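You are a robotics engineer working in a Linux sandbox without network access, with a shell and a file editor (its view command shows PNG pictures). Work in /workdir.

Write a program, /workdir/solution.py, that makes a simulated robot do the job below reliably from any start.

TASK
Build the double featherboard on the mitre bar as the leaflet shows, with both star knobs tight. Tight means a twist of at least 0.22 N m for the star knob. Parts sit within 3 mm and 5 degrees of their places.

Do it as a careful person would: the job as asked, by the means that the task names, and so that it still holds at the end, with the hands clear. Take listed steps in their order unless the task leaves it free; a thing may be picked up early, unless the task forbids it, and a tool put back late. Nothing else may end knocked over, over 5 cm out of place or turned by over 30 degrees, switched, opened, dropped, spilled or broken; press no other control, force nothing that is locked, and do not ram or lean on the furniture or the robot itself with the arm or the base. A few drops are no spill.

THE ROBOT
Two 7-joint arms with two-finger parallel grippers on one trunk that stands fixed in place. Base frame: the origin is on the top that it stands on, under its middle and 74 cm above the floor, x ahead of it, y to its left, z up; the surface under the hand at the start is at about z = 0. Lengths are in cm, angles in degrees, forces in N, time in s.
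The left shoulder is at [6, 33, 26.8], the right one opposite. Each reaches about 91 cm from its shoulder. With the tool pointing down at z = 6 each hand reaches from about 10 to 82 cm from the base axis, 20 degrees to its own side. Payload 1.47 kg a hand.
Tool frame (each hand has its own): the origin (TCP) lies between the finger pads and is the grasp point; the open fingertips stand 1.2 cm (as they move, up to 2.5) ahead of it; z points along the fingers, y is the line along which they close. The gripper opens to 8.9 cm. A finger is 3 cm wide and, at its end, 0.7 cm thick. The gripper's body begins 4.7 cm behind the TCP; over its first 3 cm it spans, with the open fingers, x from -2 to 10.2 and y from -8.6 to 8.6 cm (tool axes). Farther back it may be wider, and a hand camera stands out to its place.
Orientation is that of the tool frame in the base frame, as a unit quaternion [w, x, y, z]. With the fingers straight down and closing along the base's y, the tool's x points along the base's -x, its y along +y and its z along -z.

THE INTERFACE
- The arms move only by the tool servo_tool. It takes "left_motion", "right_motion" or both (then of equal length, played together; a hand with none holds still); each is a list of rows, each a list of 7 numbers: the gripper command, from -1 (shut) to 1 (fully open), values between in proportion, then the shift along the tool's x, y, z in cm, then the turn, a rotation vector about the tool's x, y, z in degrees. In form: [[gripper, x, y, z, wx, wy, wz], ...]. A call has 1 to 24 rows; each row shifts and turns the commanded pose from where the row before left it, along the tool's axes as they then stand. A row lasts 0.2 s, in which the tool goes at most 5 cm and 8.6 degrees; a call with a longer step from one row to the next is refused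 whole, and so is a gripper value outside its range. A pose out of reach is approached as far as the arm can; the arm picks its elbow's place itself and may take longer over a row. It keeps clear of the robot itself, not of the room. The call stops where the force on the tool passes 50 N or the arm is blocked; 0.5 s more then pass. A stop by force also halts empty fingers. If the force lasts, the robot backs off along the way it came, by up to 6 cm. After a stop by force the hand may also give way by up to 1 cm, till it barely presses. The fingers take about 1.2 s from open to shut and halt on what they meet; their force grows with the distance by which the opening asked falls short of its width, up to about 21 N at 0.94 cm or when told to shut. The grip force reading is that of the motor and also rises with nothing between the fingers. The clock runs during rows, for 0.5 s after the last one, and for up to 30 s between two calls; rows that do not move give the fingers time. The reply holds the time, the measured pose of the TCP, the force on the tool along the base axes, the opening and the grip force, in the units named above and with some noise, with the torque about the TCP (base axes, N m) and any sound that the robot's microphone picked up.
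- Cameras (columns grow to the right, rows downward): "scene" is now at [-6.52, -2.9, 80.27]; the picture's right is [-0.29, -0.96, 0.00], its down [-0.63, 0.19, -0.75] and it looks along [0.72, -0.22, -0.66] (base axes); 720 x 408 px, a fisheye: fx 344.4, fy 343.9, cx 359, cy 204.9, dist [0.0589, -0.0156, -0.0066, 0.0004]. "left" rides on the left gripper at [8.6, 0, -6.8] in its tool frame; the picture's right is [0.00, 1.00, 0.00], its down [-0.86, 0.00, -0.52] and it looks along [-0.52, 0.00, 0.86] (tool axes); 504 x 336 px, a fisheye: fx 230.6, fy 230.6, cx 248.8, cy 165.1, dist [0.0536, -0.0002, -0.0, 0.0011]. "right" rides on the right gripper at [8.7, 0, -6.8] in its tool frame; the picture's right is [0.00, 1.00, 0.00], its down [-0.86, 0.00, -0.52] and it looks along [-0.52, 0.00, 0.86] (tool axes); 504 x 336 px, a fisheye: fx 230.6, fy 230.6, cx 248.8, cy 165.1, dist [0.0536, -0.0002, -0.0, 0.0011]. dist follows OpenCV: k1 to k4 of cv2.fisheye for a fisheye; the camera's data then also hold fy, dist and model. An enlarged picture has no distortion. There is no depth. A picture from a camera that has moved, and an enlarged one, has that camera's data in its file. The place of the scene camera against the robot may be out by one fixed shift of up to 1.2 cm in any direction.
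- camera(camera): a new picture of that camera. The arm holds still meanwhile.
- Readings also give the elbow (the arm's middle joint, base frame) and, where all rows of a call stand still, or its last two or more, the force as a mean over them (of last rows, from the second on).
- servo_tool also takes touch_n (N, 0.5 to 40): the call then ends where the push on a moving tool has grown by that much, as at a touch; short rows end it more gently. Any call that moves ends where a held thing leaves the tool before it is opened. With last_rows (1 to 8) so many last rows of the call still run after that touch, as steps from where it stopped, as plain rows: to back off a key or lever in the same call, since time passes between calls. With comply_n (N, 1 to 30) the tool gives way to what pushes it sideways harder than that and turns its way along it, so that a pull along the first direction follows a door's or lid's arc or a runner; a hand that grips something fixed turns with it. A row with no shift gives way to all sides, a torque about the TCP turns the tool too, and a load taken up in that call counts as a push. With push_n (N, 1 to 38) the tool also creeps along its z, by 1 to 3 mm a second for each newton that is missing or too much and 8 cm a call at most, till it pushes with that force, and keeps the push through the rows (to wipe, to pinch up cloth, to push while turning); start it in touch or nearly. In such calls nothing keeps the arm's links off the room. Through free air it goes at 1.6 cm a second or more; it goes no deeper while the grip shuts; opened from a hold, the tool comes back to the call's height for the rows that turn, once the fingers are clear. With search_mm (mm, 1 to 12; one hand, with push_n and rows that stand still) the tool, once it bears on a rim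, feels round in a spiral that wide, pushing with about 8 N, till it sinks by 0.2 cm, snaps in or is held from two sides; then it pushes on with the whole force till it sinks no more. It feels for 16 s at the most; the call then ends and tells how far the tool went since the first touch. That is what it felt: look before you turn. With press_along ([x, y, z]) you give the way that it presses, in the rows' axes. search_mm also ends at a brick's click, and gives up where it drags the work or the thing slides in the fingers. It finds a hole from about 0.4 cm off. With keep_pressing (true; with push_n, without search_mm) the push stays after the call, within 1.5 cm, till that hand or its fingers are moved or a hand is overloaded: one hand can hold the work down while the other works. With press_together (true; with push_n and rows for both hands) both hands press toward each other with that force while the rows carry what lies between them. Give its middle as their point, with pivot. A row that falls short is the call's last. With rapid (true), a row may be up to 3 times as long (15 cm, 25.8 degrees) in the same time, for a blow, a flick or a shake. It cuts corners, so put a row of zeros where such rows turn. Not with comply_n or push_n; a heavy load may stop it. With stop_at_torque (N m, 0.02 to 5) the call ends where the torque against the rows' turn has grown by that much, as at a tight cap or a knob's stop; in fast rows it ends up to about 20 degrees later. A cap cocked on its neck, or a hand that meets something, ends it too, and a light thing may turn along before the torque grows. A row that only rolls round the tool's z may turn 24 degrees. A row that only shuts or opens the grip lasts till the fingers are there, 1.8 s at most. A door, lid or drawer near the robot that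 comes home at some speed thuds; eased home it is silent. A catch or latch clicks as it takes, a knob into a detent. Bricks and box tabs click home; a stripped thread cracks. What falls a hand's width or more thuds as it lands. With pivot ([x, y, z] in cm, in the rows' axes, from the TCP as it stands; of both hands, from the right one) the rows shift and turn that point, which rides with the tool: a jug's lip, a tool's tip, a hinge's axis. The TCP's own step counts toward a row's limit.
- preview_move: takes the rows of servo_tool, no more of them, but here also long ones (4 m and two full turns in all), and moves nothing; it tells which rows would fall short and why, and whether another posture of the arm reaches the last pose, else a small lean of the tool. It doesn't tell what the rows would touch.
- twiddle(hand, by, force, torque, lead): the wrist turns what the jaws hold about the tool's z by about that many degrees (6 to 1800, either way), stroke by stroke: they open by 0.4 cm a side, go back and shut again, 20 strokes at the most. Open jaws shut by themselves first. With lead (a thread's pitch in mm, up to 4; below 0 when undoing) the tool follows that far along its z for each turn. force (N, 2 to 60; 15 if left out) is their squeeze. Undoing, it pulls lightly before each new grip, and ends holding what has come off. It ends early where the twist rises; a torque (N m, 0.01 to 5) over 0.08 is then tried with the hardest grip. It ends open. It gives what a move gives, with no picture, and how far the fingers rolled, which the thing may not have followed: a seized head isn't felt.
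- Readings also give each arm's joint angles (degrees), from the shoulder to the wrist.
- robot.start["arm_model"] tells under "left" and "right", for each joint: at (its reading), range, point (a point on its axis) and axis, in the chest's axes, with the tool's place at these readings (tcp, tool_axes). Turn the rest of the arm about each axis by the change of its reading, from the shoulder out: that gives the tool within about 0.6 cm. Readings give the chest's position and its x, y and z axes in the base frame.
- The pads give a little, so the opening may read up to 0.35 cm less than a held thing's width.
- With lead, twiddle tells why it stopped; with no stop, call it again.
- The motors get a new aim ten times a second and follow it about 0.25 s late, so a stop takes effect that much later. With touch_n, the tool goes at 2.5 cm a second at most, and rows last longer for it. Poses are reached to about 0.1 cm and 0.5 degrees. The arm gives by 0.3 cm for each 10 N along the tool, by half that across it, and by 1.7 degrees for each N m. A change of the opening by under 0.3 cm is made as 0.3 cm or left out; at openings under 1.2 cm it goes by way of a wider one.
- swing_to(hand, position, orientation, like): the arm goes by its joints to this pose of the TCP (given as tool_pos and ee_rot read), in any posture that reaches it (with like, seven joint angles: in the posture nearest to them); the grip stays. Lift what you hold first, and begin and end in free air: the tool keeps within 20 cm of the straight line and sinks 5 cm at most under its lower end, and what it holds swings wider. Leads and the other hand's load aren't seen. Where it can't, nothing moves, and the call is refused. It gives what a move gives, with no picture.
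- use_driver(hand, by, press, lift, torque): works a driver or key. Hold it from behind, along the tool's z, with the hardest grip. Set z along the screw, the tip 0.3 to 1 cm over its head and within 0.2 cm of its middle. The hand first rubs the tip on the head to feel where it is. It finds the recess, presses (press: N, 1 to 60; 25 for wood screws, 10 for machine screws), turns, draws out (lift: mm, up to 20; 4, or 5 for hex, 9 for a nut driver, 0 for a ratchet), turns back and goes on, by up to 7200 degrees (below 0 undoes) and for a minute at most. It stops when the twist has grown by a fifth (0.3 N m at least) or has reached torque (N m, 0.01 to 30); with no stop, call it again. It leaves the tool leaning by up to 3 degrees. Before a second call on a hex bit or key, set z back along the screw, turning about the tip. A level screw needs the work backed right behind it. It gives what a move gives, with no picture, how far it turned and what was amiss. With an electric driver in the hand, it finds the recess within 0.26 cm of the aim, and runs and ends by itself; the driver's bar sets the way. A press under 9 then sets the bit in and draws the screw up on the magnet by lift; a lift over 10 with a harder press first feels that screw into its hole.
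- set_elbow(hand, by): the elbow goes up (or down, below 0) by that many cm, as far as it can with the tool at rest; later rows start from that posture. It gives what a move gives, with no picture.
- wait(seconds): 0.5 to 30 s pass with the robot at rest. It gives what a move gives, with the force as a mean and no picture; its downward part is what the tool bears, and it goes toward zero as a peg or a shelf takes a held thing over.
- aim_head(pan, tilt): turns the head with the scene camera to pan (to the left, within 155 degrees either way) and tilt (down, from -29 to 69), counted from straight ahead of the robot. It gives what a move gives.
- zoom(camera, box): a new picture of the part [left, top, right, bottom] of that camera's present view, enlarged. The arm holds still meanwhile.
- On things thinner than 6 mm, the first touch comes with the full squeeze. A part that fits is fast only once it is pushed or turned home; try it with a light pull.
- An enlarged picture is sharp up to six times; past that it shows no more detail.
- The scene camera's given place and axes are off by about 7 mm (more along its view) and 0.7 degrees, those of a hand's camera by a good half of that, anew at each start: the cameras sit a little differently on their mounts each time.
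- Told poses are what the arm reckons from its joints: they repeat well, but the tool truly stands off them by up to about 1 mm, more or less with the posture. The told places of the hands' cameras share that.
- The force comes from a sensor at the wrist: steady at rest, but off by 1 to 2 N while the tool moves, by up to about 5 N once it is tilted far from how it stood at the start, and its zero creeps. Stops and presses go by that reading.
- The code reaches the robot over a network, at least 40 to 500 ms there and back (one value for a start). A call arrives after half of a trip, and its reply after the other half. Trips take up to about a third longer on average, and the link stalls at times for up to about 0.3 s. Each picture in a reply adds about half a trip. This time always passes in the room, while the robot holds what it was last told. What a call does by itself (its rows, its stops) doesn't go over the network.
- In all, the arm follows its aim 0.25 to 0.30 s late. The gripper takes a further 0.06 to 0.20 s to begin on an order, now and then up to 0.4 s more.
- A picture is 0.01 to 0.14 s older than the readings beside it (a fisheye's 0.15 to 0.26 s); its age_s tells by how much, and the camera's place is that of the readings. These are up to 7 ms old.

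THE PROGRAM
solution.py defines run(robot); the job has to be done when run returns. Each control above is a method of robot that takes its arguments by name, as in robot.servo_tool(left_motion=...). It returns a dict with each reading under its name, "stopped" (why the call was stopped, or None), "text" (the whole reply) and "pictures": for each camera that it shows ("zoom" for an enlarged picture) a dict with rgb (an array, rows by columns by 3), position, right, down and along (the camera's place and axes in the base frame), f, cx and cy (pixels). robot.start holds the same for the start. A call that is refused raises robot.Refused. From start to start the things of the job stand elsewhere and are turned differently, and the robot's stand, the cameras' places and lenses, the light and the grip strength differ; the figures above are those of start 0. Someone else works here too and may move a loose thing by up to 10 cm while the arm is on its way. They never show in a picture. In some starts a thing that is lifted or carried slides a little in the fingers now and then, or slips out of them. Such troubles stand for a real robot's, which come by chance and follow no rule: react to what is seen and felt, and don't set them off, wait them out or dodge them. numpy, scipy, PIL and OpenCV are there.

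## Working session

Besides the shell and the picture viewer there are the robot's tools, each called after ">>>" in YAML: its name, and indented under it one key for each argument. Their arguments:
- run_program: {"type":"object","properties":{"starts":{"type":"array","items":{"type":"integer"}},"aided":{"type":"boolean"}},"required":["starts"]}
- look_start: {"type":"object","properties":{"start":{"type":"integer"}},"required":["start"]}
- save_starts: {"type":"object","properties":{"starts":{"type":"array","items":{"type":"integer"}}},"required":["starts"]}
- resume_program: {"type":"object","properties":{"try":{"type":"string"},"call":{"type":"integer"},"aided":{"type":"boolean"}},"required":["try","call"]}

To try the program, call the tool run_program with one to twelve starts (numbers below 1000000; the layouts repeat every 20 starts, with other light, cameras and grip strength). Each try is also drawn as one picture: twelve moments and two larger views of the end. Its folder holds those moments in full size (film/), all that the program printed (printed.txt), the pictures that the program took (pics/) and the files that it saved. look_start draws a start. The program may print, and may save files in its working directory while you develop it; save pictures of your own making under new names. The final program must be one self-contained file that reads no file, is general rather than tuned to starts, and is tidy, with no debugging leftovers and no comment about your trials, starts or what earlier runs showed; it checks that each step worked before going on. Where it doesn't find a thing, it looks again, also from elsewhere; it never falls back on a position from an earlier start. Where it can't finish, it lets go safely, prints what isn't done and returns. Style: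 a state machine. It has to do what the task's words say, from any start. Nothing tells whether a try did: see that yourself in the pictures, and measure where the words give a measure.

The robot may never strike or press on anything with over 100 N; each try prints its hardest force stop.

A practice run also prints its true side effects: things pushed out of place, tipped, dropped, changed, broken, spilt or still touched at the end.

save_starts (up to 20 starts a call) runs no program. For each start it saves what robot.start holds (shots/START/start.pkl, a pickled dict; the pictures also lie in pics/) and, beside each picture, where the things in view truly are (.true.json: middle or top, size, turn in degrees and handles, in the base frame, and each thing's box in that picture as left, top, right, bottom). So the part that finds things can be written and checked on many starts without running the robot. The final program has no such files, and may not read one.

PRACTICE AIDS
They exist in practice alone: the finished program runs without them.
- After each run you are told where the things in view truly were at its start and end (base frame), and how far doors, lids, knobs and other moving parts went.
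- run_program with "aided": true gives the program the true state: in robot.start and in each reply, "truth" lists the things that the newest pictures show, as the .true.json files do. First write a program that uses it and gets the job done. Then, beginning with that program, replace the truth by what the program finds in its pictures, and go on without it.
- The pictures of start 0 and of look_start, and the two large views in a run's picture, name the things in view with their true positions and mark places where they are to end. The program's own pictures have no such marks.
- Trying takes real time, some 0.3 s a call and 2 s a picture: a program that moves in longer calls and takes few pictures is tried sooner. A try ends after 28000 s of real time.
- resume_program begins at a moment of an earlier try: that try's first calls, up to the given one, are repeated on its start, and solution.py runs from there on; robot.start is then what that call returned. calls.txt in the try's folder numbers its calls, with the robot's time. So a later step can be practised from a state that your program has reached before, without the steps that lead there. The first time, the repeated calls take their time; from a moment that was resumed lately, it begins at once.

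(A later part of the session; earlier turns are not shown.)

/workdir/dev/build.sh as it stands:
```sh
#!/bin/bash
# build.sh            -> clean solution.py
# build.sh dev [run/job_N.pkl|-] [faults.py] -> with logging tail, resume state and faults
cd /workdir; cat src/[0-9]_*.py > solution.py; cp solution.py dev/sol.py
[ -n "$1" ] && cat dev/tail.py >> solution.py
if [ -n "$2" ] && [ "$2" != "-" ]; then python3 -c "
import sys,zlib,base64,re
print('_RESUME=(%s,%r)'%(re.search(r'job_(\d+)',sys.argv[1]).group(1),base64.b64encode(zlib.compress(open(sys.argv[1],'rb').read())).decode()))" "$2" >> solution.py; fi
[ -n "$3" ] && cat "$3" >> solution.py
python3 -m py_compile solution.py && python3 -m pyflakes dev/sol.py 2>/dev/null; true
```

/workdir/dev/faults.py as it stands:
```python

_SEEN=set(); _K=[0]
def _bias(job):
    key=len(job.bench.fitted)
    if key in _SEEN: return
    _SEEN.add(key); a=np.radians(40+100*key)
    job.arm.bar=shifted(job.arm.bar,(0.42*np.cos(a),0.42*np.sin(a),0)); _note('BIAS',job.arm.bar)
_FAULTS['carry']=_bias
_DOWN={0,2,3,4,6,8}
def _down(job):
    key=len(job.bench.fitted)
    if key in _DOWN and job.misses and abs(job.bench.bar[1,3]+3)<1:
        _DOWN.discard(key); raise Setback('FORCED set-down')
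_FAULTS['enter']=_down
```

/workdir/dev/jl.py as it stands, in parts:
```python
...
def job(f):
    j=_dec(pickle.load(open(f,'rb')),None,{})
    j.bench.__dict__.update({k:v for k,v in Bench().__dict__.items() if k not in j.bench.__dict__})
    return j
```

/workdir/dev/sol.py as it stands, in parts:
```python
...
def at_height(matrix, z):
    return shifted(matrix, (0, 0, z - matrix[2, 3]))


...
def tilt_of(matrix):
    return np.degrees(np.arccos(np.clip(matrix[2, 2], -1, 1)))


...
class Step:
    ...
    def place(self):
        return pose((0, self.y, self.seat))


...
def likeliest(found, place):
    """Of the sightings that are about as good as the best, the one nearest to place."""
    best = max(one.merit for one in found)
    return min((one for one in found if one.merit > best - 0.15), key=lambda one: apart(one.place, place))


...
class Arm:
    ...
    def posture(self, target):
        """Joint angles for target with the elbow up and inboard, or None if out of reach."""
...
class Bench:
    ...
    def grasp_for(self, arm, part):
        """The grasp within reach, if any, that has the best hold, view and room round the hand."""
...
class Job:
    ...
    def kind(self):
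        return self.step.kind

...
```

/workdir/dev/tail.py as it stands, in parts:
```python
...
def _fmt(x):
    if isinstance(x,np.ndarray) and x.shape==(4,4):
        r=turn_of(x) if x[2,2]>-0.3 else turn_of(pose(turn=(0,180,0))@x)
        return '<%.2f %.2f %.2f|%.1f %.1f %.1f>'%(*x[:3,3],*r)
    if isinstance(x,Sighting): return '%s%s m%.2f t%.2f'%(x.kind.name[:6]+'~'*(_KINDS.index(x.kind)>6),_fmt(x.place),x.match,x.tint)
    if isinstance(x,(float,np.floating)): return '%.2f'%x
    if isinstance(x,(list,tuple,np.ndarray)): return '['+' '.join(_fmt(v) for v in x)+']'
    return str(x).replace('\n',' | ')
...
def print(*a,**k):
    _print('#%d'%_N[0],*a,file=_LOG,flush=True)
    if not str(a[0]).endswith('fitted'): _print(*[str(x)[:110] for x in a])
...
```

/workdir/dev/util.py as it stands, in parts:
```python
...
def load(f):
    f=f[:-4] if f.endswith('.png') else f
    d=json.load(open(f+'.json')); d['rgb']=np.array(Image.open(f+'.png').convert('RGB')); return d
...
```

```bash
cd /workdir && ls runs/070_start8700 | head -30; cat dev/stat.py; cat dev/fend.py; cat dev/tail.py; sed -n 225,245p runs/070_start8700/trace.txt | cut -c1-330
```

```text
calls.txt
film
film.png
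job_115.pkl
job_126.pkl
job_157.pkl
job_186.pkl
job_220.pkl
job_251.pkl
job_285.pkl
job_323.pkl
job_350.pkl
job_388.pkl
job_413.pkl
job_444.pkl
job_47.pkl
job_476.pkl
job_514.pkl
job_551.pkl
job_583.pkl
job_626.pkl
job_657.pkl
job_83.pkl
log.txt
pics
printed.txt
solution.py
state.pkl
trace.txt
import sys,glob,re,numpy as np
for d in sorted(glob.glob('/workdir/runs/%s*'%sys.argv[1])):
    L=open(d+'/log.txt').read().split('\n'); T=open(d+'/trace.txt').read().split('\n')
    ver=[(float(re.search(r'> (-?[\d.]+) absent',l).group(1)),l.split()[0]) for l in L if 'verify <' in l]
    held=[(float(re.findall(r'> (-?[\d.]+) ',l)[-1]),l.split()[0]) for l in L if ' held <' in l]
    near=[(float(re.search(r'\[(\S+) (\S+)\]',l).group(2)),l.split()[0]) for l in L if ' resting <' in l and re.search(r'\[(\S+) (\S+)\]',l)]
    miss=[];kind=''
    for l in L:
        if '> choose' in l: kind=l.split('choose ')[1][:6]
        if '> miss' in l: miss.append(kind+l.split()[0])
    sl=[]
    for l in L:
        if ' held <' in l and 'ref' not in l:
            a,b=[np.array(list(map(float,re.split(r'[ |]',x)))) for x in re.findall(r'<([^>]*)>',l)]
            if np.abs(a-b)[:3].max()>0.08 or np.abs(a-b)[3:].max()>2: sl.append(l.split()[0]+str(np.round(b-a,2).tolist()))
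    F=[(np.linalg.norm(eval(m.group(1))),l.split()[0]) for l in T for m in [re.search(r' F (\[[^\]]*\])',l)] if m]
    print(d.split('/')[-1],'verify',sorted(ver)[:2],'held',min(held),'near',sorted(near)[:3],'F %.1f #%s'%max(F),'tight',[l.split()[-1][:4] for l in L if ' tight ' in l],'miss',miss,'slides',sl)

# release a long part on the move, d cm short of its place
_DONE=set(); _RNG=[None]; _STOP_ODD=False
def _truth(j):
    r=j.arm.robot.camera(camera='scene')
    return [(t['name'][:6],t['centre'],t['yaw'],t['tilt']) for t in r['truth'] if t['name']==j.kind.name]
def _slip(j):
    if _RNG[0] is None:
        _RNG[0]=np.random.default_rng(int(j.arms[0].lens.picture['rgb'].astype(int).sum())%100000)
        _DONE.update((0,3,4))
    if len(j.bench.fitted) in _DONE: return
    _DONE.add(len(j.bench.fitted)); arm=j.arm; d=_RNG[0].uniform(0,9.0)
    low_way,height=j.bench.route(j.part,arm.bar@j.step.place)
    j.convey(shifted(arm.aim,1.5*UP),3.0)
    if np.linalg.norm(low_way)>3:
        j.lift_to(LOW_CARRY,6.0); j.convey(shifted(arm.aim,low_way),8.0)
    j.lift_to(height,8.0)
    goal=j.tool_over(height); way=goal[:3,3]-arm.aim[:3,3]; u=unit(way)
    d=(_RNG[0].uniform(9.5,13.5)+np.sign(u[1])*j.step.y)/max(abs(u[1]),0.3)
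    d=max(d,0)
    for w in arm.way_to(shifted(goal,-(d+2)*u)): j.convey(w,10.0)
    step=np.r_[2.0*u@arm.aim[:3,:3],0,0,0]; g=2*(j.kind.width+1.5)/FULL_OPENING-1
    rows=[[-1.0,*step]]+[[g,*(step*0.3)]]+[[g,0,0,0,0,0,0]]*6
    arm.call('servo_tool',**{arm.side+'_motion':[[float(v) for v in r] for r in rows]}); arm.aim=arm.tool; arm.command=g
    j.part.place=j.held()
    arm.move(shifted(arm.aim,4*UP),6.0); arm.jaws(0.0)
    t=_truth(j); _print('DROP',j.kind.name[:6],[(np.round(np.array(x[1])-j.bench.bar[:3,3]*(1,1,0),1).tolist(),x[3]) for x in t if abs(x[1][1]-j.bench.bar[1,3])<17 and abs(abs(x[1][1]-j.bench.bar[1,3])-4.5)>0.4]); _note('DROP',d,str(t))
    if _STOP_ODD and t and 40<t[0][3]<(140 if j.kind is STRAP else 181): return j.finish
    j.check_hold()
_FAULTS['carry']=_slip


# ======== DEV ONLY
import pickle as _pk, io as _io, zlib as _z, base64 as _b64, time as _time
def _fmt(x):
    if isinstance(x,np.ndarray) and x.shape==(4,4):
        r=turn_of(x) if x[2,2]>-0.3 else turn_of(pose(turn=(0,180,0))@x)
        return '<%.2f %.2f %.2f|%.1f %.1f %.1f>'%(*x[:3,3],*r)
    if isinstance(x,Sighting): return '%s%s m%.2f t%.2f'%(x.kind.name[:6]+'~'*(_KINDS.index(x.kind)>6),_fmt(x.place),x.match,x.tint)
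    if isinstance(x,(float,np.floating)): return '%.2f'%x
    if isinstance(x,(list,tuple,np.ndarray)): return '['+' '.join(_fmt(v) for v in x)+']'
    return str(x).replace('\n',' | ')
_LOG=open('log.txt','w'); _STATE=[]; _N=[0]; _J=[None]; _print=print
def _note(*things):
    j=_J[0]
    _print('  #%d'%_N[0],*[_fmt(t) for t in things],file=_LOG,flush=True)
    _STATE.append((_N[0],[(t.kind.name,t.place,t.match) if isinstance(t,Sighting) else _fmt(t) if isinstance(t,list) else t for t in things],{a.side:(a.mount,a.camera,a.bar) for a in j.arms},j.arm and j.arm.side))
    _pk.dump(_STATE,open('state.pkl','wb'))
Job.note=lambda self,*t:_note(*t)
def print(*a,**k):
    _print('#%d'%_N[0],*a,file=_LOG,flush=True)
    if not str(a[0]).endswith('fitted'): _print(*[str(x)[:110] for x in a])
_KINDS=[BAR,WALNUT,MAPLE,STRAP,SPACER,WASHER,KNOB,WALNUT.forms[1],MAPLE.forms[1]]
def _enc(o):
    if isinstance(o,Kind): return ('@k',_KINDS.index(o))
    if isinstance(o,_Spy): return ('@r',)
    if isinstance(o,np.ndarray): return ('@z',o.shape) if o.size>20000 else ('@a',o.tolist())
    if isinstance(o,(np.floating,np.integer)): return o.item()
    if isinstance(o,dict): return ('@d',[(_enc(k),_enc(v)) for k,v in o.items() if k not in('truth','image','smooth','field','setbacks')])
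    if isinstance(o,(list,tuple)): return [_enc(v) for v in o]
    if isinstance(o,Arm) and _enc.seen.get(id(o)): return ('@arm',o.side)
    if type(o).__name__ in ('Job','Arm','Head','Bench','View','Step','Sighting','Grasp'):
        _enc.seen[id(o)]=1; return ('@o',type(o).__name__,_enc(o.__dict__))
    return o
def _dec(o,robot,arms):
    if isinstance(o,list): return [_dec(v,robot,arms) for v in o]
    if not isinstance(o,tuple): return o
    if o[0]=='@k': return _KINDS[o[1]]
    if o[0]=='@r': return robot
    if o[0]=='@z': return np.zeros(o[1],np.uint8)
    if o[0]=='@a': return np.array(o[1])
    if o[0]=='@d': return {_dec(k,robot,arms):_dec(v,robot,arms) for k,v in o[1]}
    if o[0]=='@arm': return arms[o[1]]
    x=object.__new__(globals()[o[1]]); x.__dict__.update(_dec(o[2],robot,arms))
    if o[1]=='Arm': arms[x.side]=x
    return x
def _wrap(owner,name,after):
    f=getattr(owner,name) if owner else globals()[name]
    def g(*a,**k):
        r=f(*a,**k); after(r,*a,**k); return r
    g.__name__=name
    if owner: setattr(owner,name,g)
    else: globals()[name]=g
_wrap(Bench,'loose_in',lambda r,*a,**k:_note('loose',k or '',r))
_wrap(Bench,'grasp_for',lambda r,*a:_note('grasp_for',r.tool,r.opening) if r and tilt_of(r.tool)<178 else None)
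_wrap(Bench,'rest_for',lambda r,*a:_note('rest_for',r))
_wrap(None,'resting_place',lambda r,v,kind,g,f:_note('resting',r,[outline_match(x,kind,r) for x in v]))
_wrap(None,'fitted_place',lambda r,v,kind,p,sl:_note('verify',inverse(p)@r.place,r.match,'absent:',[_fp(v,s.kind,_J[0].arm.bar@s.place).match for s in _J[0].bench.todo[1:2]]))
_fp=lambda v,k,p,f=fitted_place.__closure__:[c.cell_contents for c in f if getattr(c.cell_contents,'__name__','')=='fitted_place'][0](v,k,p,0)
_wrap(None,'held_place',lambda r,v,kind,*a:_note('held',_J[0].grip,shifted(r.place,-_J[0].sight_error),r.match,kind.name[:6],'ref' if a[-1]>0.05 else ''))
_wrap(Job,'sees_studs',lambda r,j,st:_note('studs',j.arm.bar,r,st,_M[0]))
_M=[0]
_wrap(None,'best_fit',lambda r,*a:_M.__setitem__(0,r.match))
_wrap(Job,'sink_to',lambda r,j,*a:_note('sunk',j.held()[2,3],'seat',BOARD_TOP+j.step.seat,r,j.arm.value('ft_force')))
_wrap(Job,'calibrate',lambda r,j:_note('calibrated',j.arm.bar,j.arm.mount))
_wrap(Job,'tighten',lambda r,j:_note('tight',j.turned))
def _state(name):
    f=getattr(Job,name)
    def g(self):
        if name=='choose':
            _enc.seen={}; _pk.dump(_enc(self),open('job_%d.pkl'%_N[0],'wb'))
        _print('#%d'%_N[0],'>',name,self.bench.todo and self.kind.name if name=='choose' else '',file=_LOG,flush=True)
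        hook=_FAULTS.get(name)
        return (hook and hook(self)) or f(self)
    g.__name__=name; setattr(Job,name,g)
for _n in 'find_bar survey choose search approach grasp carry enter miss sight_stud lower start_thread tighten verify push_out turn_over set_down recover finish give_up'.split(): _state(_n)
class _Spy:
    def __init__(s,r): s._r=r; s.start=r.start; s.Refused=r.Refused; s.elbow=0; s.f=open('trace.txt','w')
    def __getattr__(s,n):
        def f(**k):
            r=getattr(s._r,n)(**k); _N[0]+=1
            if 'left_elbow' in r:
                h=k.get('hand') or ('left' if 'left_motion' in k else 'right')
                s.elbow=max(s.elbow,r['left_elbow'][1]) if _N[0]>8 else 0
                _print(_N[0],n,h,r['t'],r[h+'_tool_pos'],'F',r[h+'_ft_force'],'T',r[h+'_wrist_torque'],'w',r[h+'_gripper_width'],'e',r[h+'_elbow'][1],'j4',r[h+'_joint angles'][3],'j7',r[h+'_joint angles'][6],'g',r[h+'_finger_force'],(r['stopped'] or '')[:160],[l[:200] for l in r['text'].split('\n') if not l.startswith(('t:','left_','right_','chest','head pan','stopped')) and 'joints allow' not in l] or '',file=s.f,flush=True)
            else: _print(_N[0],n,k,file=s.f,flush=True)
            if 'truth' in r and n=='zoom': _print('   truth',[(t['name'],t['centre'],t['yaw'],t['tilt']) for t in r['truth'] if 'board' not in t['name']],file=s.f,flush=True)
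            return r
        return f
_FAULTS={}; _RESUME=None
def run(robot):
    s=_Spy(robot)
    if _RESUME:
        _N[0]=_RESUME[0]; j=_dec(_pk.loads(_z.decompress(_b64.b64decode(_RESUME[1]))),s,{}); Job.find_bar=Job.choose
        for a in j.arms: a.__dict__.setdefault('bumps',0)
        j.setbacks=(Setback,s.Refused)
        j.bench.__dict__.update({k:v for k,v in Bench().__dict__.items() if k not in j.bench.__dict__})
    else: j=Job(s)
    _J[0]=j; j.run(); print('max left elbow y',s.elbow)
184 servo_tool left 326.3 [38.31, 20.17, 12.59] F [0.2, 0.3, 1.0] T [0.08, -0.05, -0.02] w 3.63 e 23.2 j4 127.2 j7 -164.6 g 0.0  
185 servo_tool left 327.5 [38.28, 20.22, 14.91] F [-0.1, -0.1, 0.8] T [0.1, -0.06, -0.01] w 3.63 e 24.4 j4 127.2 j7 -161.4 g 0.1  
186 servo_tool left 328.5 [38.28, 20.17, 16.0] F [0.4, 0.0, 0.7] T [0.07, -0.01, -0.06] w 3.63 e 24.99 j4 127.2 j7 -159.8 g 0.0  
187 servo_tool left 329.6 [38.31, 20.21, 17.99] F [0.1, 0.1, 0.5] T [0.05, -0.03, -0.02] w 3.63 e 25.69 j4 126.8 j7 -157.2 g 0.1  
188 servo_tool left 330.7 [38.33, 20.17, 20.03] F [0.2, -0.2, 0.5] T [0.06, -0.01, -0.04] w 3.63 e 27.03 j4 126.3 j7 -153.7 g 0.1  
189 swing_to left 334.0 [36.48, 14.71, 20.04] F [0.3, -0.4, -0.3] T [0.09, 0.04, 0.02] w 3.63 e 28.79 j4 132.5 j7 -52.0 g 0.1  
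190 servo_tool left 335.8 [36.5, 14.61, 20.01] F [0.0, -0.5, 0.0] T [0.08, 0.01, 0.0] w 8.88 e 28.81 j4 132.3 j7 -51.8 g 0.1  
191 zoom {'camera': 'left', 'box': [212, 54, 287, 125]}
   truth [('walnut comb', [29.7, 1.2, 3.7], -90.0, 0), ('maple comb', [41.7, -22.9, 2.8], -93.0, 0), ('clamp strap', [40.5, 2.0, 3.2], -90.0, 0), ('spacer', [36.5, 17.0, 3.1], -97.0, 0), ('thick washer', [25.0, 22.0, 3.3], -90.0, 0), ('spacer', [28.4, -2.5, 5.6], -90.0, 0), ('thick washer', [25.0, 28.0, 3.3], -90.0, 0), ('star k
192 servo_tool left 338.8 [36.53, 16.96, 20.02] F [0.5, -0.4, 0.1] T [0.06, 0.07, 0.01] w 8.88 e 30.2 j4 143.5 j7 -73.9 g 0.2  
193 servo_tool left 340.6 [36.53, 16.96, 20.01] F [0.4, -0.6, 0.1] T [0.09, 0.06, 0.01] w 4.24 e 30.2 j4 143.5 j7 -73.8 g 0.2  
194 servo_tool left 341.8 [36.54, 17.09, 14.94] F [0.2, -0.5, 0.3] T [0.08, 0.03, 0.0] w 4.24 e 30.11 j4 148.7 j7 -72.9 g 0.1  
195 servo_tool left 345.5 [36.53, 17.03, 8.32] F [0.2, -0.3, -0.3] T [0.05, 0.03, 0.01] w 4.24 e 30.1 j4 153.3 j7 -69.3 g 0.1  
196 servo_tool left 346.7 [36.53, 17.03, 8.33] F [0.2, -0.3, -0.3] T [0.05, 0.03, 0.01] w 4.24 e 30.1 j4 153.3 j7 -69.4 g 0.1  
197 zoom {'camera': 'left', 'box': [216, 148, 282, 217]}
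   truth [('walnut comb', [29.7, 1.2, 3.7], -90.0, 0), ('maple comb', [41.7, -22.9, 2.8], -93.0, 0), ('clamp strap', [40.5, 2.0, 3.2], -90.0, 0), ('spacer', [36.5, 17.0, 3.1], -97.0, 0), ('thick washer', [25.0, 22.0, 3.3], -90.0, 0), ('spacer', [28.4, -2.5, 5.6], -90.0, 0), ('thick washer', [25.0, 28.0, 3.3], -90.0, 0), ('star k
198 servo_tool left 348.6 [36.41, 17.11, 8.3] F [0.4, -0.4, 0.2] T [0.06, 0.06, 0.01] w 4.24 e 30.12 j4 153.6 j7 -69.6 g 0.2  
199 servo_tool left 351.2 [36.45, 17.1, 4.81] F [0.3, -0.7, 0.2] T [0.1, 0.05, 0.01] w 4.24 e 30.4 j4 154.8 j7 -64.9 g 0.1  
200 servo_tool left 352.8 [36.45, 17.1, 4.82] F [0.3, -0.6, 0.5] T [0.1, 0.05, 0.01] w 2.56 e 30.4 j4 154.8 j7 -64.9 g 27.9  
201 zoom {'camera': 'left', 'box': [209, 179, 290, 264]}
   truth [('walnut comb', [29.7, 1.2, 3.7], -90.0, 0), ('maple comb', [41.7, -22.9, 2.8], -93.0, 0), ('clamp strap', [40.5, 2.0, 3.2], -90.0, 0), ('spacer', [36.4, 17.0, 3.1], -97.0, 0), ('thick washer', [25.0, 22.0, 3.3], -90.0, 0), ('spacer', [28.4, -2.5, 5.6], -90.0, 0), ('thick washer', [25.0, 28.0, 3.3], -90.0, 0), ('star k
```

```bash
cd /workdir && cat dev/t_nom.py; cat dev/ed.py; cat dev/util.py | head -80; cat dev/flib.py; cat dev/fslip2.py
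```

```text
exec(open('/workdir/dev/jl.py').read())
import importlib.util,time,subprocess
subprocess.run('cat /workdir/old/src_pushout/[0-9]_*.py > /tmp/jl/oldsol.py',shell=True)
old={}; exec(open('/tmp/jl/oldsol.py').read(),old); exec(_tail[:_tail.index('def _wrap')].replace('def print(','def _unused(').replace("open('log.txt'","open('/tmp/jl/l2.txt'")+'\nclass _Spy: pass\n',old)
n=0;bad=0
for d in ('042_start7403','042_start7414','042_start7400','042_start7408','042_start7401'):
  for f in sorted(glob.glob('/workdir/runs/%s/job_*.pkl'%d)):
    res=[]
    for G in (globals(),old):
        j=G['_dec'](pickle.load(open(f,'rb')),None,{}); b=j.bench
        known=[o for o in b.loose if o.kind is j.kind]
        if not known: res.append(None); continue
        p=G['likeliest'](known,b.bar); side=p.place[1,3]-b.bar[1,3]
        arm=j.arms[0 if side > 8 or (side > -8 and p.place[1, 3] > 6) else 1]
        t=time.time(); g=b.grasp_for(arm,p); res.append((g.tool,time.time()-t))
    if res[0]:
        n+=1; same=np.allclose(res[0][0],res[1][0],atol=1e-3)
        if not same: print(f,p.kind.name,_fmt(res[0][0]),_fmt(res[1][0]))
        bad=max(bad,res[0][1])
print(n,bad)
for name,pk,w in (('051_start7506','job_340.pkl',(27.8,6.4)),):
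    j=job('/workdir/runs/'+name+'/'+pk); p=[o for o in j.bench.loose if o.kind is WASHER][0]
    for z in (2,2.93,3.2):
        p.place=level(*w,z); g=j.bench.grasp_for(j.arms[0],p); print(z,g and (_fmt(g.tool),(g.near@j.arms[0].camera)[:3,3]))

def sub(path, pairs):
    path='/workdir/src/'+path
    s=open(path).read()
    for a,b in pairs:
        assert s.count(a)==1,(a,s.count(a))
        s=s.replace(a,b)
    open(path,'w').write(s)
def between(path,a,b,new):
    path='/workdir/src/'+path
    s=open(path).read(); assert s.count(a)==1,a; i=s.index(a); j=s.index(b,i); open(path,'w').write(s[:i]+new+s[j:])
import json,glob,sys,numpy as np,cv2
from PIL import Image
sys.path.insert(0,'/workdir/dev')
from sol import *
np.set_printoptions(precision=3,suppress=True,linewidth=160)
def load(f):
    f=f[:-4] if f.endswith('.png') else f
    d=json.load(open(f+'.json')); d['rgb']=np.array(Image.open(f+'.png').convert('RGB')); return d
def draw(view,items,sc=1.0,crop=False,gain=1.0):
    im=cv2.resize(np.clip(view.picture['rgb']*gain,0,255).astype(np.uint8),None,fx=sc,fy=sc,interpolation=cv2.INTER_CUBIC)
    for kind,place in items:
        _,uv,_=view.edges(kind,place)
        for u in (uv+.5)*sc-.5:
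            if 0<=u[0]<im.shape[1]-1 and 0<=u[1]<im.shape[0]-1: cv2.circle(im,(int(u[0]*16),int(u[1]*16)),10,(0,255,0),-1,cv2.LINE_AA,4)
    return im
def sheet(ims,cols,out='/workdir/pics/a.png'):
    h=max(i.shape[0] for i in ims); w=max(i.shape[1] for i in ims); W=np.zeros((h*((len(ims)+cols-1)//cols),w*cols,3),np.uint8)
    for k,i in enumerate(ims): W[(k//cols)*h:(k//cols)*h+i.shape[0],(k%cols)*w:(k%cols)*w+i.shape[1]]=i
    Image.fromarray(W).save(out)
def P(p): return np.r_[p[:3,3],turn_of(p)]
import pickle,re
class Run:
    def __init__(s,name):
        s.R=glob.glob('/workdir/runs/'+name+'*')[0]+'/'
        calls=[int(l.split()[0]) for l in open(s.R+'trace.txt') if re.match(r'\d+ zoom',l)]
        files=sorted(glob.glob(s.R+'pics/*_zoom.png'),key=lambda f:int(f.split('/')[-1].split('_')[0]))
        s.file=dict(zip(calls,files[-len(calls):])); s.S=pickle.load(open(s.R+'state.pkl','rb'))
        s.side={int(l.split()[0]):re.search(r"'camera': '(\w+)'",l).group(1) for l in open(s.R+'trace.txt') if re.match(r'\d+ zoom',l)}
    def arm(s,n):
        side=s.side[n]; c=[a[side] for m,_,a,_ in s.S if a[side][2] is not None and m<=n] or [a[side] for m,_,a,_ in s.S if a[side][2] is not None]
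        return c[-1]
    def view(s,n): return View(load(s.file[n]),s.arm(n)[0] if s.side[n]!='scene' else np.eye(4))
    def tool(s,n): return s.view(n).told@inverse(s.arm(n)[1])
    def notes(s,key): return [(n,th) for n,th,_,_ in s.S if th[0]==key]
def _stop_after(n):
    _FAULTS['choose']=lambda j: j.finish if len(j.bench.fitted)>=n else None
_PLAN={}   # fitted count -> list of faults, one per attempt
def _next(j,kinds):
    q=_PLAN.get(len(j.bench.fitted),[])
    return q.pop(0) if q and q[0][0] in kinds else None
def _carry(j):
    f=_next(j,('drop',))
    if f:
        _,xy,height,turn=f; arm=j.arm
        j.convey(shifted(arm.aim,1.5*UP),3.0); j.lift_to(max(height,6.3),8.0)
        h=j.held(); goal=apply(j.bench.bar,(*xy,0)) if xy else h[:3,3]
        t=nudged(arm.aim,np.r_[goal[:2]-h[:2,3],0,0,0,0])
        t=t@pose(turn=turn); t=shifted(t,(max(height,6.3)-j.kind.lowest(t@j.grip))*UP); j.convey(t,8.0)
        j.convey(shifted(t,(height-j.kind.lowest(t@j.grip))*UP),4.0)
        arm.jaws(arm.opening+1.0); arm.rest(3); arm.move(shifted(arm.aim,4*UP),6.0); arm.jaws(0.0); _note('FORCED DROP'); j.check_hold()
_FAULTS['carry']=_carry
_BIAS=[None]
def _enter(j):
    if _BIAS[0] is not None: j.arm.bar=shifted(j.arm.bar,-_BIAS[0]); _BIAS[0]=None
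    f=_next(j,('bias','fall'))
    if f:
        _BIAS[0]=np.r_[f[1],0.0]; j.arm.bar=shifted(j.arm.bar,_BIAS[0]); _note('FORCED',f)
        if f[0]=='fall':
            j.bring_over(STUD_TIP+1.0,3.0); j.arm.bar=shifted(j.arm.bar,-_BIAS[0]); _BIAS[0]=None
            j.arm.jaws(j.arm.opening+1.0); j.arm.rest(3); j.arm.move(shifted(j.arm.aim,4*UP),6.0); j.arm.jaws(0.0); j.check_hold()
_FAULTS['enter']=_enter
def _unbias(j):
    if _BIAS[0] is not None: j.arm.bar=shifted(j.arm.bar,-_BIAS[0]); _BIAS[0]=None
_FAULTS['verify']=_unbias; _FAULTS['tighten']=_unbias

# release a long part on the move, d cm short of its place
_DONE=set(); _RNG=[None]; _STOP_ODD=False
def _truth(j):
    r=j.arm.robot.camera(camera='scene')
    return [(t['name'][:6],t['centre'],t['yaw'],t['tilt']) for t in r['truth'] if t['name']==j.kind.name]
def _slip(j):
    if _RNG[0] is None:
        _RNG[0]=np.random.default_rng(int(j.arms[0].lens.picture['rgb'].astype(int).sum())%100000)
        _DONE.update(set(range(9))-set(_RNG[0].choice(9,3,replace=False,p=np.array([1,2,2,1,1,2,2,2,2])/15).tolist()))
    if len(j.bench.fitted) in _DONE: return
    _DONE.add(len(j.bench.fitted)); arm=j.arm; d=_RNG[0].uniform(0,9.0)
    low_way,height=j.bench.route(j.part,arm.bar@j.step.place)
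    j.convey(shifted(arm.aim,1.5*UP),3.0)
    if np.linalg.norm(low_way)>3:
        j.lift_to(LOW_CARRY,6.0); j.convey(shifted(arm.aim,low_way),8.0)
    j.lift_to(height,8.0)
    goal=j.tool_over(height); way=goal[:3,3]-arm.aim[:3,3]; u=unit(way)
    d=min(d,max(np.linalg.norm(way)-4,0))
    for w in arm.way_to(shifted(goal,-(d+4)*u)): j.convey(w,10.0)
    step=np.r_[2.0*u@arm.aim[:3,:3],0,0,0]; g=2*(j.kind.width+1.5)/FULL_OPENING-1
    rows=[[-1.0,*step]]*2+[[g,*(step*min(d/2,1))]]+[[g,0,0,0,0,0,0]]*6
    arm.call('servo_tool',**{arm.side+'_motion':[[float(v) for v in r] for r in rows]}); arm.aim=arm.tool; arm.command=g
    j.part.place=j.held()
    arm.move(shifted(arm.aim,4*UP),6.0); arm.jaws(0.0)
    t=_truth(j); _print('DROP %.1f'%d,t); _note('DROP',d,str(t))
    if _STOP_ODD and t and 40<t[0][3]<(140 if j.kind is STRAP else 181): return j.finish
    j.check_hold()
_FAULTS['carry']=_slip
```

```bash
cd /workdir && grep -E "^(22[0-9]|23[0-9]|24[0-5]) " runs/070_start8700/trace.txt | cut -c1-200; sed -n 225,240p runs/070_start8700/calls.txt | cut -c1-260; python3 - <<'E'
import glob,re
for d in sorted(glob.glob('/workdir/runs/0[4-7]*')):
    try: T=open(d+'/trace.txt').read().split('\n')
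    except: continue
    E=[(float(m.group(2)),m.group(1),m.group(3)) for l in T for m in [re.match(r'(\d+) \w+ left .* e (\S+) j4 (\S+)',l)] if m and int(m.group(1))>8]
    if not E: continue
    s=int(d.split('start')[-1])%20; y0={14:-13,8:-8,16:-8,0:2,5:2,3:7}.get(s,-3)
    e=max(E)
    if e[0]-y0>40: print(d.split('/')[-1],y0,round(e[0]-y0,1),e)
E
```

```text
220 zoom {'camera': 'left', 'box': [227, 165, 272, 213]}
221 zoom {'camera': 'left', 'box': [217, 84, 282, 243]}
222 servo_tool left 383.6 [28.5, 2.07, 19.99] F [0.0, -0.3, 0.1] T [0.06, -0.01, 0.0] w 8.88 e 30.12 j4 136.7 j7 -49.7 g 0.0  
223 swing_to left 385.5 [34.95, 15.09, 20.01] F [0.4, -0.1, -0.1] T [0.03, 0.06, 0.0] w 8.88 e 27.0 j4 143.7 j7 -92.2 g 0.0  
224 servo_tool left 386.7 [34.95, 15.06, 20.01] F [0.4, -0.3, -0.1] T [0.05, 0.05, 0.0] w 8.88 e 27.0 j4 143.6 j7 -92.0 g 0.1  
225 zoom {'camera': 'left', 'box': [214, 86, 283, 155]}
226 swing_to left 390.1 [31.2, 16.56, 20.0] F [-0.1, -0.5, 0.0] T [0.07, -0.02, 0.02] w 8.88 e 30.22 j4 163.5 j7 -164.0 g 0.0  
227 servo_tool left 391.9 [31.21, 16.55, 20.0] F [-0.1, -0.5, 0.0] T [0.07, -0.01, 0.03] w 4.24 e 30.21 j4 163.5 j7 -163.9 g 0.0  
228 servo_tool left 393.1 [31.24, 16.58, 14.99] F [0.0, -0.6, 0.3] T [0.08, 0.02, 0.04] w 4.24 e 31.21 j4 169.3 j7 -160.1 g 0.0  
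229 servo_tool left 398.2 [31.2, 16.57, 8.09] F [-0.3, 0.1, 0.3] T [-0.02, -0.03, 0.0] w 4.24 e 44.0 j4 169.8 j7 -92.1 g 0.1  
230 servo_tool left 399.4 [31.19, 16.55, 8.11] F [-0.3, -0.1, 0.3] T [0.01, -0.03, 0.01] w 4.24 e 44.09 j4 169.8 j7 -92.1 g 0.2  
231 zoom {'camera': 'left', 'box': [217, 154, 281, 221]}
232 servo_tool left 400.9 [31.18, 16.45, 8.13] F [0.0, -0.2, 0.3] T [0.03, 0.02, 0.01] w 4.24 e 43.89 j4 169.7 j7 -92.0 g 0.1  
233 servo_tool left 403.6 [32.35, 16.48, 4.83] F [-0.4, -0.3, 0.1] T [0.04, -0.06, 0.02] w 4.24 e 37.3 j4 166.7 j7 -83.1 g 0.1  
234 servo_tool left 405.2 [32.34, 16.47, 4.85] F [0.1, -0.1, 1.2] T [0.01, 0.01, 0.01] w 2.39 e 37.3 j4 166.7 j7 -83.1 g 28.1  
235 servo_tool left 407.9 [32.37, 16.49, 6.83] F [-0.2, -0.5, -0.3] T [0.07, -0.04, 0.02] w 2.39 e 41.09 j4 167.7 j7 -89.6 g 27.9  
236 servo_tool left 409.9 [32.29, 16.49, 20.03] F [-0.3, -0.5, 0.3] T [0.06, -0.01, 0.02] w 2.39 e 52.42 j4 160.4 j7 -107.5 g 28.1  
237 swing_to left 413.4 [42.59, 16.51, 20.06] F [-0.5, -0.1, 0.6] T [0.1, -0.04, 0.05] w 2.39 e 30.91 j4 142.6 j7 -136.8 g 27.8  
238 servo_tool left 414.4 [42.51, 16.5, 17.43] F [-0.4, 0.2, 0.7] T [0.07, -0.03, 0.05] w 2.39 e 32.7 j4 143.3 j7 -139.7 g 28.1  
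239 servo_tool left 415.4 [42.48, 16.51, 14.89] F [-0.5, 0.3, 0.9] T [0.1, -0.04, 0.07] w 2.39 e 34.62 j4 143.6 j7 -142.7 g 27.8  
240 servo_tool left 416.4 [42.57, 16.47, 12.36] F [-0.2, 0.2, 1.0] T [0.11, -0.02, 0.03] w 2.39 e 36.51 j4 143.5 j7 -145.5 g 27.9  
241 servo_tool left 417.4 [42.52, 16.47, 9.8] F [-0.3, 0.2, 0.6] T [0.07, -0.02, 0.04] w 2.39 e 38.39 j4 143.1 j7 -148.5 g 27.9  
242 servo_tool left 418.4 [42.52, 16.48, 7.18] F [0.0, 0.4, 0.8] T [0.08, -0.02, -0.01] w 2.39 e 40.1 j4 142.3 j7 -151.5 g 28.4  
243 servo_tool left 422.3 [42.57, 16.53, 4.61] F [-0.2, 0.6, 1.5] T [0.08, -0.04, 0.06] w 2.39 e 41.61 j4 141.1 j7 -154.5 g 27.6 stopped in row 16 (left hand): the force on the tool changed by as much
244 servo_tool left 423.8 [42.55, 16.52, 4.6] F [-0.4, 0.4, 1.0] T [0.09, -0.03, 0.04] w 3.63 e 41.61 j4 141.1 j7 -154.5 g 0.0  
245 servo_tool left 425.3 [42.5, 18.14, 5.46] F [-0.5, 0.1, 0.7] T [0.07, -0.04, 0.06] w 3.63 e 41.51 j4 141.3 j7 -153.4 g 0.0  
225 386.9 s zoom
226 390.1 s swing_to
227 391.9 s servo_tool
228 393.1 s servo_tool
229 398.2 s servo_tool
230 399.4 s servo_tool
231 399.6 s zoom
232 400.9 s servo_tool
233 403.6 s servo_tool
234 405.2 s servo_tool
235 407.9 s servo_tool
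236 409.9 s servo_tool
237 413.4 s swing_to
238 414.4 s servo_tool
239 415.4 s servo_tool
240 416.4 s servo_tool
040_start5214 -13 44.6 (31.61, '63', '140.3')
042_start7408 -8 40.5 (32.51, '62', '145.1')
042_start7414 -13 44.7 (31.71, '62', '140.0')
042_start7416 -8 40.6 (32.61, '63', '145.2')
043_start7401 -3 42.0 (39.0, '461', '145.6')
043_start7408 -8 40.6 (32.59, '63', '144.9')
043_start7414 -13 44.6 (31.62, '63', '140.3')
043_start7416 -8 45.3 (37.29, '135', '147.1')
048_start7408 -8 40.5 (32.5, '63', '145.1')
048_start7414 -13 45.2 (32.19, '163', '148.0')
048_start7416 -8 40.6 (32.61, '62', '145.4')
048_start7434 -13 45.2 (32.2, '224', '148.1')
051_start7506 -3 45.7 (42.69, '475', '139.2')
051_start7508 -8 40.6 (32.61, '62', '145.0')
051_start7514 -13 51.1 (38.12, '223', '173.4')
057_start7514 -13 49.0 (35.99, '225', '150.7')
058_start7608 -8 40.5 (32.51, '63', '145.3')
058_start7614 -13 44.7 (31.71, '62', '140.4')
058_start7616 -8 40.6 (32.61, '63', '145.0')
058_start7628 -8 40.5 (32.5, '63', '145.3')
058_start7634 -13 44.2 (31.21, '459', '129.4')
058_start7654 -13 48.3 (35.3, '423', '149.8')
059_start7708 -8 40.7 (32.7, '63', '145.0')
059_start7714 -13 44.2 (31.21, '59', '139.6')
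059_start7716 -8 40.6 (32.61, '63', '145.0')
060_start7716 -8 40.6 (32.61, '62', '144.9')
063_start7808 -8 40.6 (32.6, '63', '144.9')
063_start7814 -13 45.1 (32.11, '329', '148.3')
070_start8700 2 50.4 (52.42, '236', '160.4')
070_start8708 -8 40.6 (32.6, '62', '145.1')
070_start8714 -13 46.7 (33.72, '289', '148.4')
```

```bash
cd /workdir && cat dev/jl.py; dev/build.sh >/dev/null; grep -n "grasp_for\|rest_for" runs/070_start8700/log.txt | sed -n 1,14p | cut -c1-150; cat > dev/t_j6.py <<'E'
exec(open('/workdir/dev/jl.py').read())
np.set_printoptions(precision=0,suppress=True,linewidth=160)
j=job('/workdir/runs/070_start8700/job_220.pkl'); a=j.arms[0]
print(np.array(a.model['range']).tolist())
S=pickle.load(open('/workdir/runs/070_start8700/state.pkl','rb'))
for n,th,_,side in S:
    if th[0] in('grasp_for','rest_for') and 150<n<250:
        t=th[1]; print(n,th[0],_fmt(t),a.posture(t),a.posture(at_height(t,20)))
for d in ('042_start7403','042_start7414','042_start7400','042_start7408','042_start7401'):
  for f in sorted(glob.glob('/workdir/runs/%s/job_*.pkl'%d)):
    j=job(f); b=j.bench
    known=[o for o in b.loose if o.kind is j.kind]
    if not known: continue
    p=likeliest(known,b.bar); side=p.place[1,3]-b.bar[1,3]
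    arm=j.arms[0 if side > 8 or (side > -8 and p.place[1, 3] > 6) else 1]
    g=b.grasp_for(arm,p)
    if tilt_of(g.tool)<178 or arm.posture(g.tool)[5]<40: print(d,p.kind.name,arm.side,_fmt(g.tool),arm.posture(g.tool),arm.posture(g.over))
E
python3 dev/t_j6.py
```

```text
import sys,types,pickle,glob,os
sys.path.insert(0,'/workdir/dev')
os.makedirs('/tmp/jl',exist_ok=True); _cwd=os.getcwd(); os.chdir('/tmp/jl')
import numpy as np
np.set_printoptions(precision=2,suppress=True,linewidth=160)
exec(open('/workdir/dev/sol.py').read())
_tail=open('/workdir/dev/tail.py').read()
exec(_tail[:_tail.index('def _wrap')].replace('def print(','def _unused(')+'\nclass _Spy: pass\n'); os.chdir(_cwd)
def job(f):
    j=_dec(pickle.load(open(f,'rb')),None,{})
    j.bench.__dict__.update({k:v for k,v in Bench().__dict__.items() if k not in j.bench.__dict__})
    return j
292:  #157 grasp_for <34.97 23.25 4.79|-12.8 -17.2 -72.4> 4.20
301:  #161 grasp_for <35.08 23.19 4.79|-12.7 -17.2 -72.3> 4.20
305:  #166 grasp_for <35.06 23.14 4.79|-12.7 -17.2 -71.9> 4.20
308:  #169 grasp_for <36.49 15.85 4.79|-15.7 -15.7 -89.0> 4.20
309:  #169 rest_for <37.21 18.28 4.75|32.4 56.0 -53.9>
312:  #186 grasp_for <36.46 15.85 4.79|-15.7 -15.7 -89.0> 4.20
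360:  #225 grasp_for <32.39 16.59 4.79|-0.2 -20.0 -1.0> 4.20
364:  #231 grasp_for <32.40 16.45 4.79|-0.2 -20.0 -1.0> 4.20
367:  #234 grasp_for <42.49 14.79 4.91|-6.5 -6.6 -90.0> 4.20
368:  #234 rest_for <42.49 16.49 4.71|48.3 48.2 -80.4>
371:  #251 grasp_for <42.57 14.83 4.82|-6.5 -6.4 -90.0> 4.20
639:  #444 grasp_for <25.13 27.66 5.44|-9.2 -7.0 -104.8> 4.00
648:  #448 grasp_for <25.12 27.61 5.41|-9.2 -7.0 -104.8> 4.00
652:  #453 grasp_for <25.09 27.61 5.44|-9.2 -7.0 -104.8> 4.00
[[-175.0, 175.0], [-116.0, 118.0], [-175.0, 175.0], [-3.0, 181.0], [-175.0, 175.0], [-95.0, 178.0], [-175.0, 175.0]]
157 grasp_for <34.97 23.25 4.79|-12.8 -17.2 -72.4> [-16.  -8.  45. 159. -26.  34. -56.] [-14. -38.  42. 149.   5.  62. -88.]
161 grasp_for <35.08 23.19 4.79|-12.7 -17.2 -72.3> [-16.  -8.  45. 158. -26.  34. -56.] [-14. -37.  42. 149.   4.  62. -88.]
166 grasp_for <35.06 23.14 4.79|-12.7 -17.2 -71.9> [-16.  -8.  45. 158. -26.  34. -56.] [-14. -38.  42. 149.   5.  62. -88.]
169 grasp_for <36.49 15.85 4.79|-15.7 -15.7 -89.0> [ 73.   7. -35. 143. -17.  44. -40.] [ -9. -17.  45. 134.  -5.  70. -54.]
169 rest_for <37.21 18.28 4.75|32.4 56.0 -53.9> [  27.   30.  -32.  129.   59.   88. -167.] [  68.   17.  -78.  129.   54.  104. -153.]
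186 grasp_for <36.46 15.85 4.79|-15.7 -15.7 -89.0> [ 73.   7. -36. 143. -17.  44. -40.] [ -9. -17.  45. 134.  -5.  70. -54.]
225 grasp_for <32.39 16.59 4.79|-0.2 -20.0 -1.0> [  -7.  -17.   45.  173.  -18.    3. -123.] [  -3.  -57.   42.  162.   32.   51. -167.]
231 grasp_for <32.40 16.45 4.79|-0.2 -20.0 -1.0> [  -7.  -16.   45.  173.  -19.    3. -122.] [  -3.  -57.   43.  162.   32.   51. -167.]
234 grasp_for <42.49 14.79 4.91|-6.5 -6.6 -90.0> [ 54.  11. -25. 138.  -5.  36. -56.] [-17. -10.  45. 129.  -0.  62. -62.]
234 rest_for <42.49 16.49 4.71|48.3 48.2 -80.4> [  35.   27.  -40.  140.   85.   79. -161.] [ -51.   -8.   45.  143.   70.   78. -137.]
042_start7403 spacer left <31.48 32.64 4.75|0.0 -0.0 -89.9> [ -31.  -23.   40.  171.   30.   31. -109.] [ -18.  -46.   17.  158.   13.   67. -102.]
042_start7403 maple comb right <41.60 -17.21 4.29|0.0 -0.0 93.0> [ 75.   9. -50. 145.  15.  29. -74.] [-24. -19.  45. 135.  16.  59. -76.]
042_start7403 clamp strap left <40.91 6.86 4.44|-0.0 -0.0 -90.0> [ 38.  13.  -1. 136.   0.  32. -53.] [ -9.  -6.  45. 127.   5.  58. -57.]
042_start7403 thick washer left <25.49 27.66 4.66|-9.2 -7.0 -104.6> [-10. -35.  45. 176.  26.  40. -69.] [-11. -59.  30. 160.  17.  79. -74.]
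042_start7403 thick washer left <25.39 32.85 4.66|5.2 9.1 -59.8> [ -37.  -37.   42.  176.   44.   49. -157.] [ -18.  -53.    7.  161.   13.   79. -138.]
042_start7403 star knob right <29.47 -13.04 5.08|0.0 -0.0 90.5> [ -1. -12.  45. 161.  18.  29. -62.] [-11. -44.  45. 148.  31.  70. -77.]
042_start7403 star knob right <29.45 -20.59 5.07|0.0 -0.0 90.4> [ -9. -23.  45. 168.  31.  32. -83.] [-12. -50.  34. 155.  27.  72. -87.]
042_start7403 walnut comb left <41.65 31.62 4.25|-0.0 -0.0 -94.1> [  88.   13.  -82.  151.   26.   30. -103.] [-34. -24.  34. 141.  15.  60. -97.]
042_start7403 spacer left <31.47 26.74 4.75|0.0 -0.0 -89.9> [-23. -23.  45. 169.  32.  31. -98.] [-15. -46.  26. 156.  20.  69. -95.]
042_start7414 spacer left <31.53 13.09 4.74|-0.0 -0.0 -90.1> [ -5.  -8.  45. 159.  12.  27. -60.] [-12. -39.  45. 146.  29.  67. -77.]
042_start7414 maple comb right <41.77 -36.94 4.24|0.0 -0.0 92.9> [  79.   15.  -81.  150.   29.   31. -115.] [ -41.  -23.   32.  141.   14.   60. -105.]
042_start7414 clamp strap right <41.02 -13.09 4.44|0.0 -0.0 89.9> [ 64.   9. -33. 143.  10.  30. -68.] [-18. -16.  45. 133.  13.  59. -71.]
042_start7414 thick washer left <25.51 7.16 4.44|-0.0 -0.0 -90.1> [ 10.  -7.  45. 159.  11.  26. -45.] [  1. -40.  46. 146.  30.  67. -63.]
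042_start7414 thick washer left <25.03 13.04 5.27|-0.0 -0.0 -90.1> [  8. -21.  45. 167.  29.  32. -64.] [ -8. -56.  45. 152.  37.  77. -78.]
042_start7414 star knob right <29.64 -32.96 5.07|0.0 -0.0 90.0> [ -25.  -28.   34.  174.   29.   33. -109.] [ -17.  -51.   15.  160.   12.   70. -102.]
042_start7414 star knob right <29.64 -40.45 5.08|0.0 -0.0 89.5> [ -40.  -24.   29.  173.   23.   31. -123.] [ -22.  -46.    4.  159.    3.   67. -111.]
042_start7414 walnut comb left <41.67 12.17 4.28|-0.0 -0.0 -94.1> [ 54.  10. -23. 141.   8.  30. -62.] [-17. -13.  45. 131.  11.  58. -64.]
042_start7414 spacer left <31.54 7.07 4.74|-0.0 -0.0 -90.1> [126.   7. -79. 150.  15.  29. -56.] [ -4. -27.  45. 140.  21.  62. -62.]
042_start7400 spacer left <31.72 28.56 4.74|0.0 -0.0 -89.9> [ -27.  -23.   45.  169.   32.   31. -102.] [-16. -46.  23. 156.  18.  68. -97.]
042_start7400 maple comb right <41.67 -22.27 4.31|0.0 -0.0 93.4> [ 88.  10. -69. 149.  20.  29. -84.] [-29. -23.  42. 138.  18.  60. -85.]
042_start7400 clamp strap right <41.17 1.90 4.44|0.0 -0.0 90.1> [ 45.  21.   0. 123.   0.  36. -45.] [ 65.   7. -21. 114.   3.  60. -47.]
042_start7400 thick washer left <25.65 22.82 4.44|0.0 -0.0 -89.9> [ -4. -33.  45. 176.  41.  36. -89.] [-10. -62.  31. 161.  28.  79. -91.]
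042_start7400 thick washer left <25.43 29.45 4.66|-10.5 -6.1 -119.5> [-15. -35.  43. 176.  25.  42. -59.] [-12. -56.  26. 160.  14.  80. -61.]
042_start7400 star knob right <29.44 -18.22 5.10|-0.0 -0.0 90.3> [ -6. -20.  45. 166.  28.  31. -77.] [-11. -49.  38. 153.  29.  71. -84.]
042_start7400 star knob right <29.40 -25.81 5.11|0.0 -0.0 90.3> [-17. -29.  45. 172.  37.  35. -97.] [-13. -52.  26. 158.  22.  72. -93.]
042_start7400 walnut comb left <42.01 27.51 4.29|-0.0 -0.0 -93.7> [ 89.  12. -77. 150.  23.  30. -95.] [-32. -24.  38. 140.  16.  60. -91.]
042_start7400 spacer left <31.69 22.44 4.75|0.0 -0.0 -89.9> [-16. -19.  45. 167.  27.  30. -87.] [-14. -45.  32. 154.  24.  68. -89.]
042_start7408 spacer left <31.55 17.88 4.75|-0.0 -0.0 -90.0> [-10. -14.  45. 163.  21.  28. -74.] [-13. -43.  38. 150.  27.  68. -84.]
042_start7408 maple comb right <41.68 -32.16 4.29|0.0 -0.0 93.0> [  88.   13.  -83.  151.   26.   30. -105.] [-35. -24.  34. 141.  15.  60. -98.]
042_start7408 clamp strap right <40.98 -8.22 4.44|0.0 -0.0 89.9> [ 43.  12.  -7. 137.   3.  31. -57.] [-11.  -8.  45. 128.   7.  58. -60.]
042_start7408 thick washer left <25.71 12.13 4.44|-0.0 -0.0 -90.0> [  7. -15.  45. 165.  24.  28. -60.] [ -7. -52.  45. 151.  35.  74. -76.]
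042_start7408 thick washer left <25.15 17.87 5.26|-0.0 -0.0 -90.0> [  4. -30.  45. 172.  37.  36. -77.] [ -9. -61.  39. 157.  34.  79. -85.]
042_start7408 star knob right <29.55 -28.10 5.09|0.0 -0.0 89.6> [ -20.  -29.   42.  173.   35.   35. -102.] [-15. -52.  23. 159.  19.  71. -97.]
042_start7408 star knob right <29.59 -35.61 5.08|0.0 -0.0 90.2> [ -29.  -27.   31.  174.   26.   33. -113.] [ -19.  -50.   11.  160.    9.   69. -105.]
042_start7408 walnut comb left <41.74 16.87 4.22|-0.0 -0.0 -94.1> [ 72.   9. -46. 145.  14.  29. -72.] [-24. -19.  45. 135.  15.  59. -74.]
042_start7408 spacer left <31.57 11.89 4.75|-0.0 -0.0 -90.0> [ -4.  -6.  45. 157.   9.  27. -57.] [-11. -37.  45. 145.  28.  66. -74.]
042_start7401 spacer left <31.51 23.05 4.74|0.0 -0.0 -90.0> [-17. -20.  45. 167.  28.  30. -88.] [-14. -46.  31. 154.  23.  69. -90.]
042_start7401 maple comb right <41.68 -27.29 4.35|0.0 -0.0 92.9> [ 92.  12. -80. 151.  24.  30. -95.] [-31. -24.  37. 141.  17.  60. -92.]
042_start7401 clamp strap right <40.99 -3.19 4.44|0.0 -0.0 89.8> [ 40.  16.   0. 131.  -0.  33. -50.] [ 33.  -0.   8. 122.   0.  58. -50.]
042_start7401 thick washer left <25.60 17.32 4.44|0.0 -0.0 -90.0> [  3. -25.  45. 171.  34.  32. -74.] [ -9. -59.  39. 156.  34.  78. -84.]
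042_start7401 thick washer left <25.60 22.56 4.44|0.0 -0.0 -90.0> [ -3. -33.  45. 176.  41.  36. -88.] [-10. -62.  31. 161.  28.  79. -90.]
042_start7401 star knob right <29.55 -23.21 5.10|0.0 -0.0 90.3> [-13. -26.  45. 170.  34.  34. -90.] [-13. -51.  30. 157.  24.  72. -90.]
042_start7401 star knob right <29.56 -30.81 5.08|0.0 -0.0 90.1> [ -22.  -29.   37.  174.   32.   34. -105.] [-16. -51.  18. 160.  15.  71. -99.]
042_start7401 walnut comb left <41.69 22.04 4.24|-0.0 -0.0 -94.1> [ 87.  10. -67. 148.  20.  29. -83.] [-29. -23.  43. 138.  18.  60. -84.]
042_start7401 spacer left <31.52 17.06 4.75|0.0 -0.0 -90.0> [ -9. -13.  45. 163.  20.  28. -72.] [-13. -42.  39. 150.  28.  68. -83.]
```

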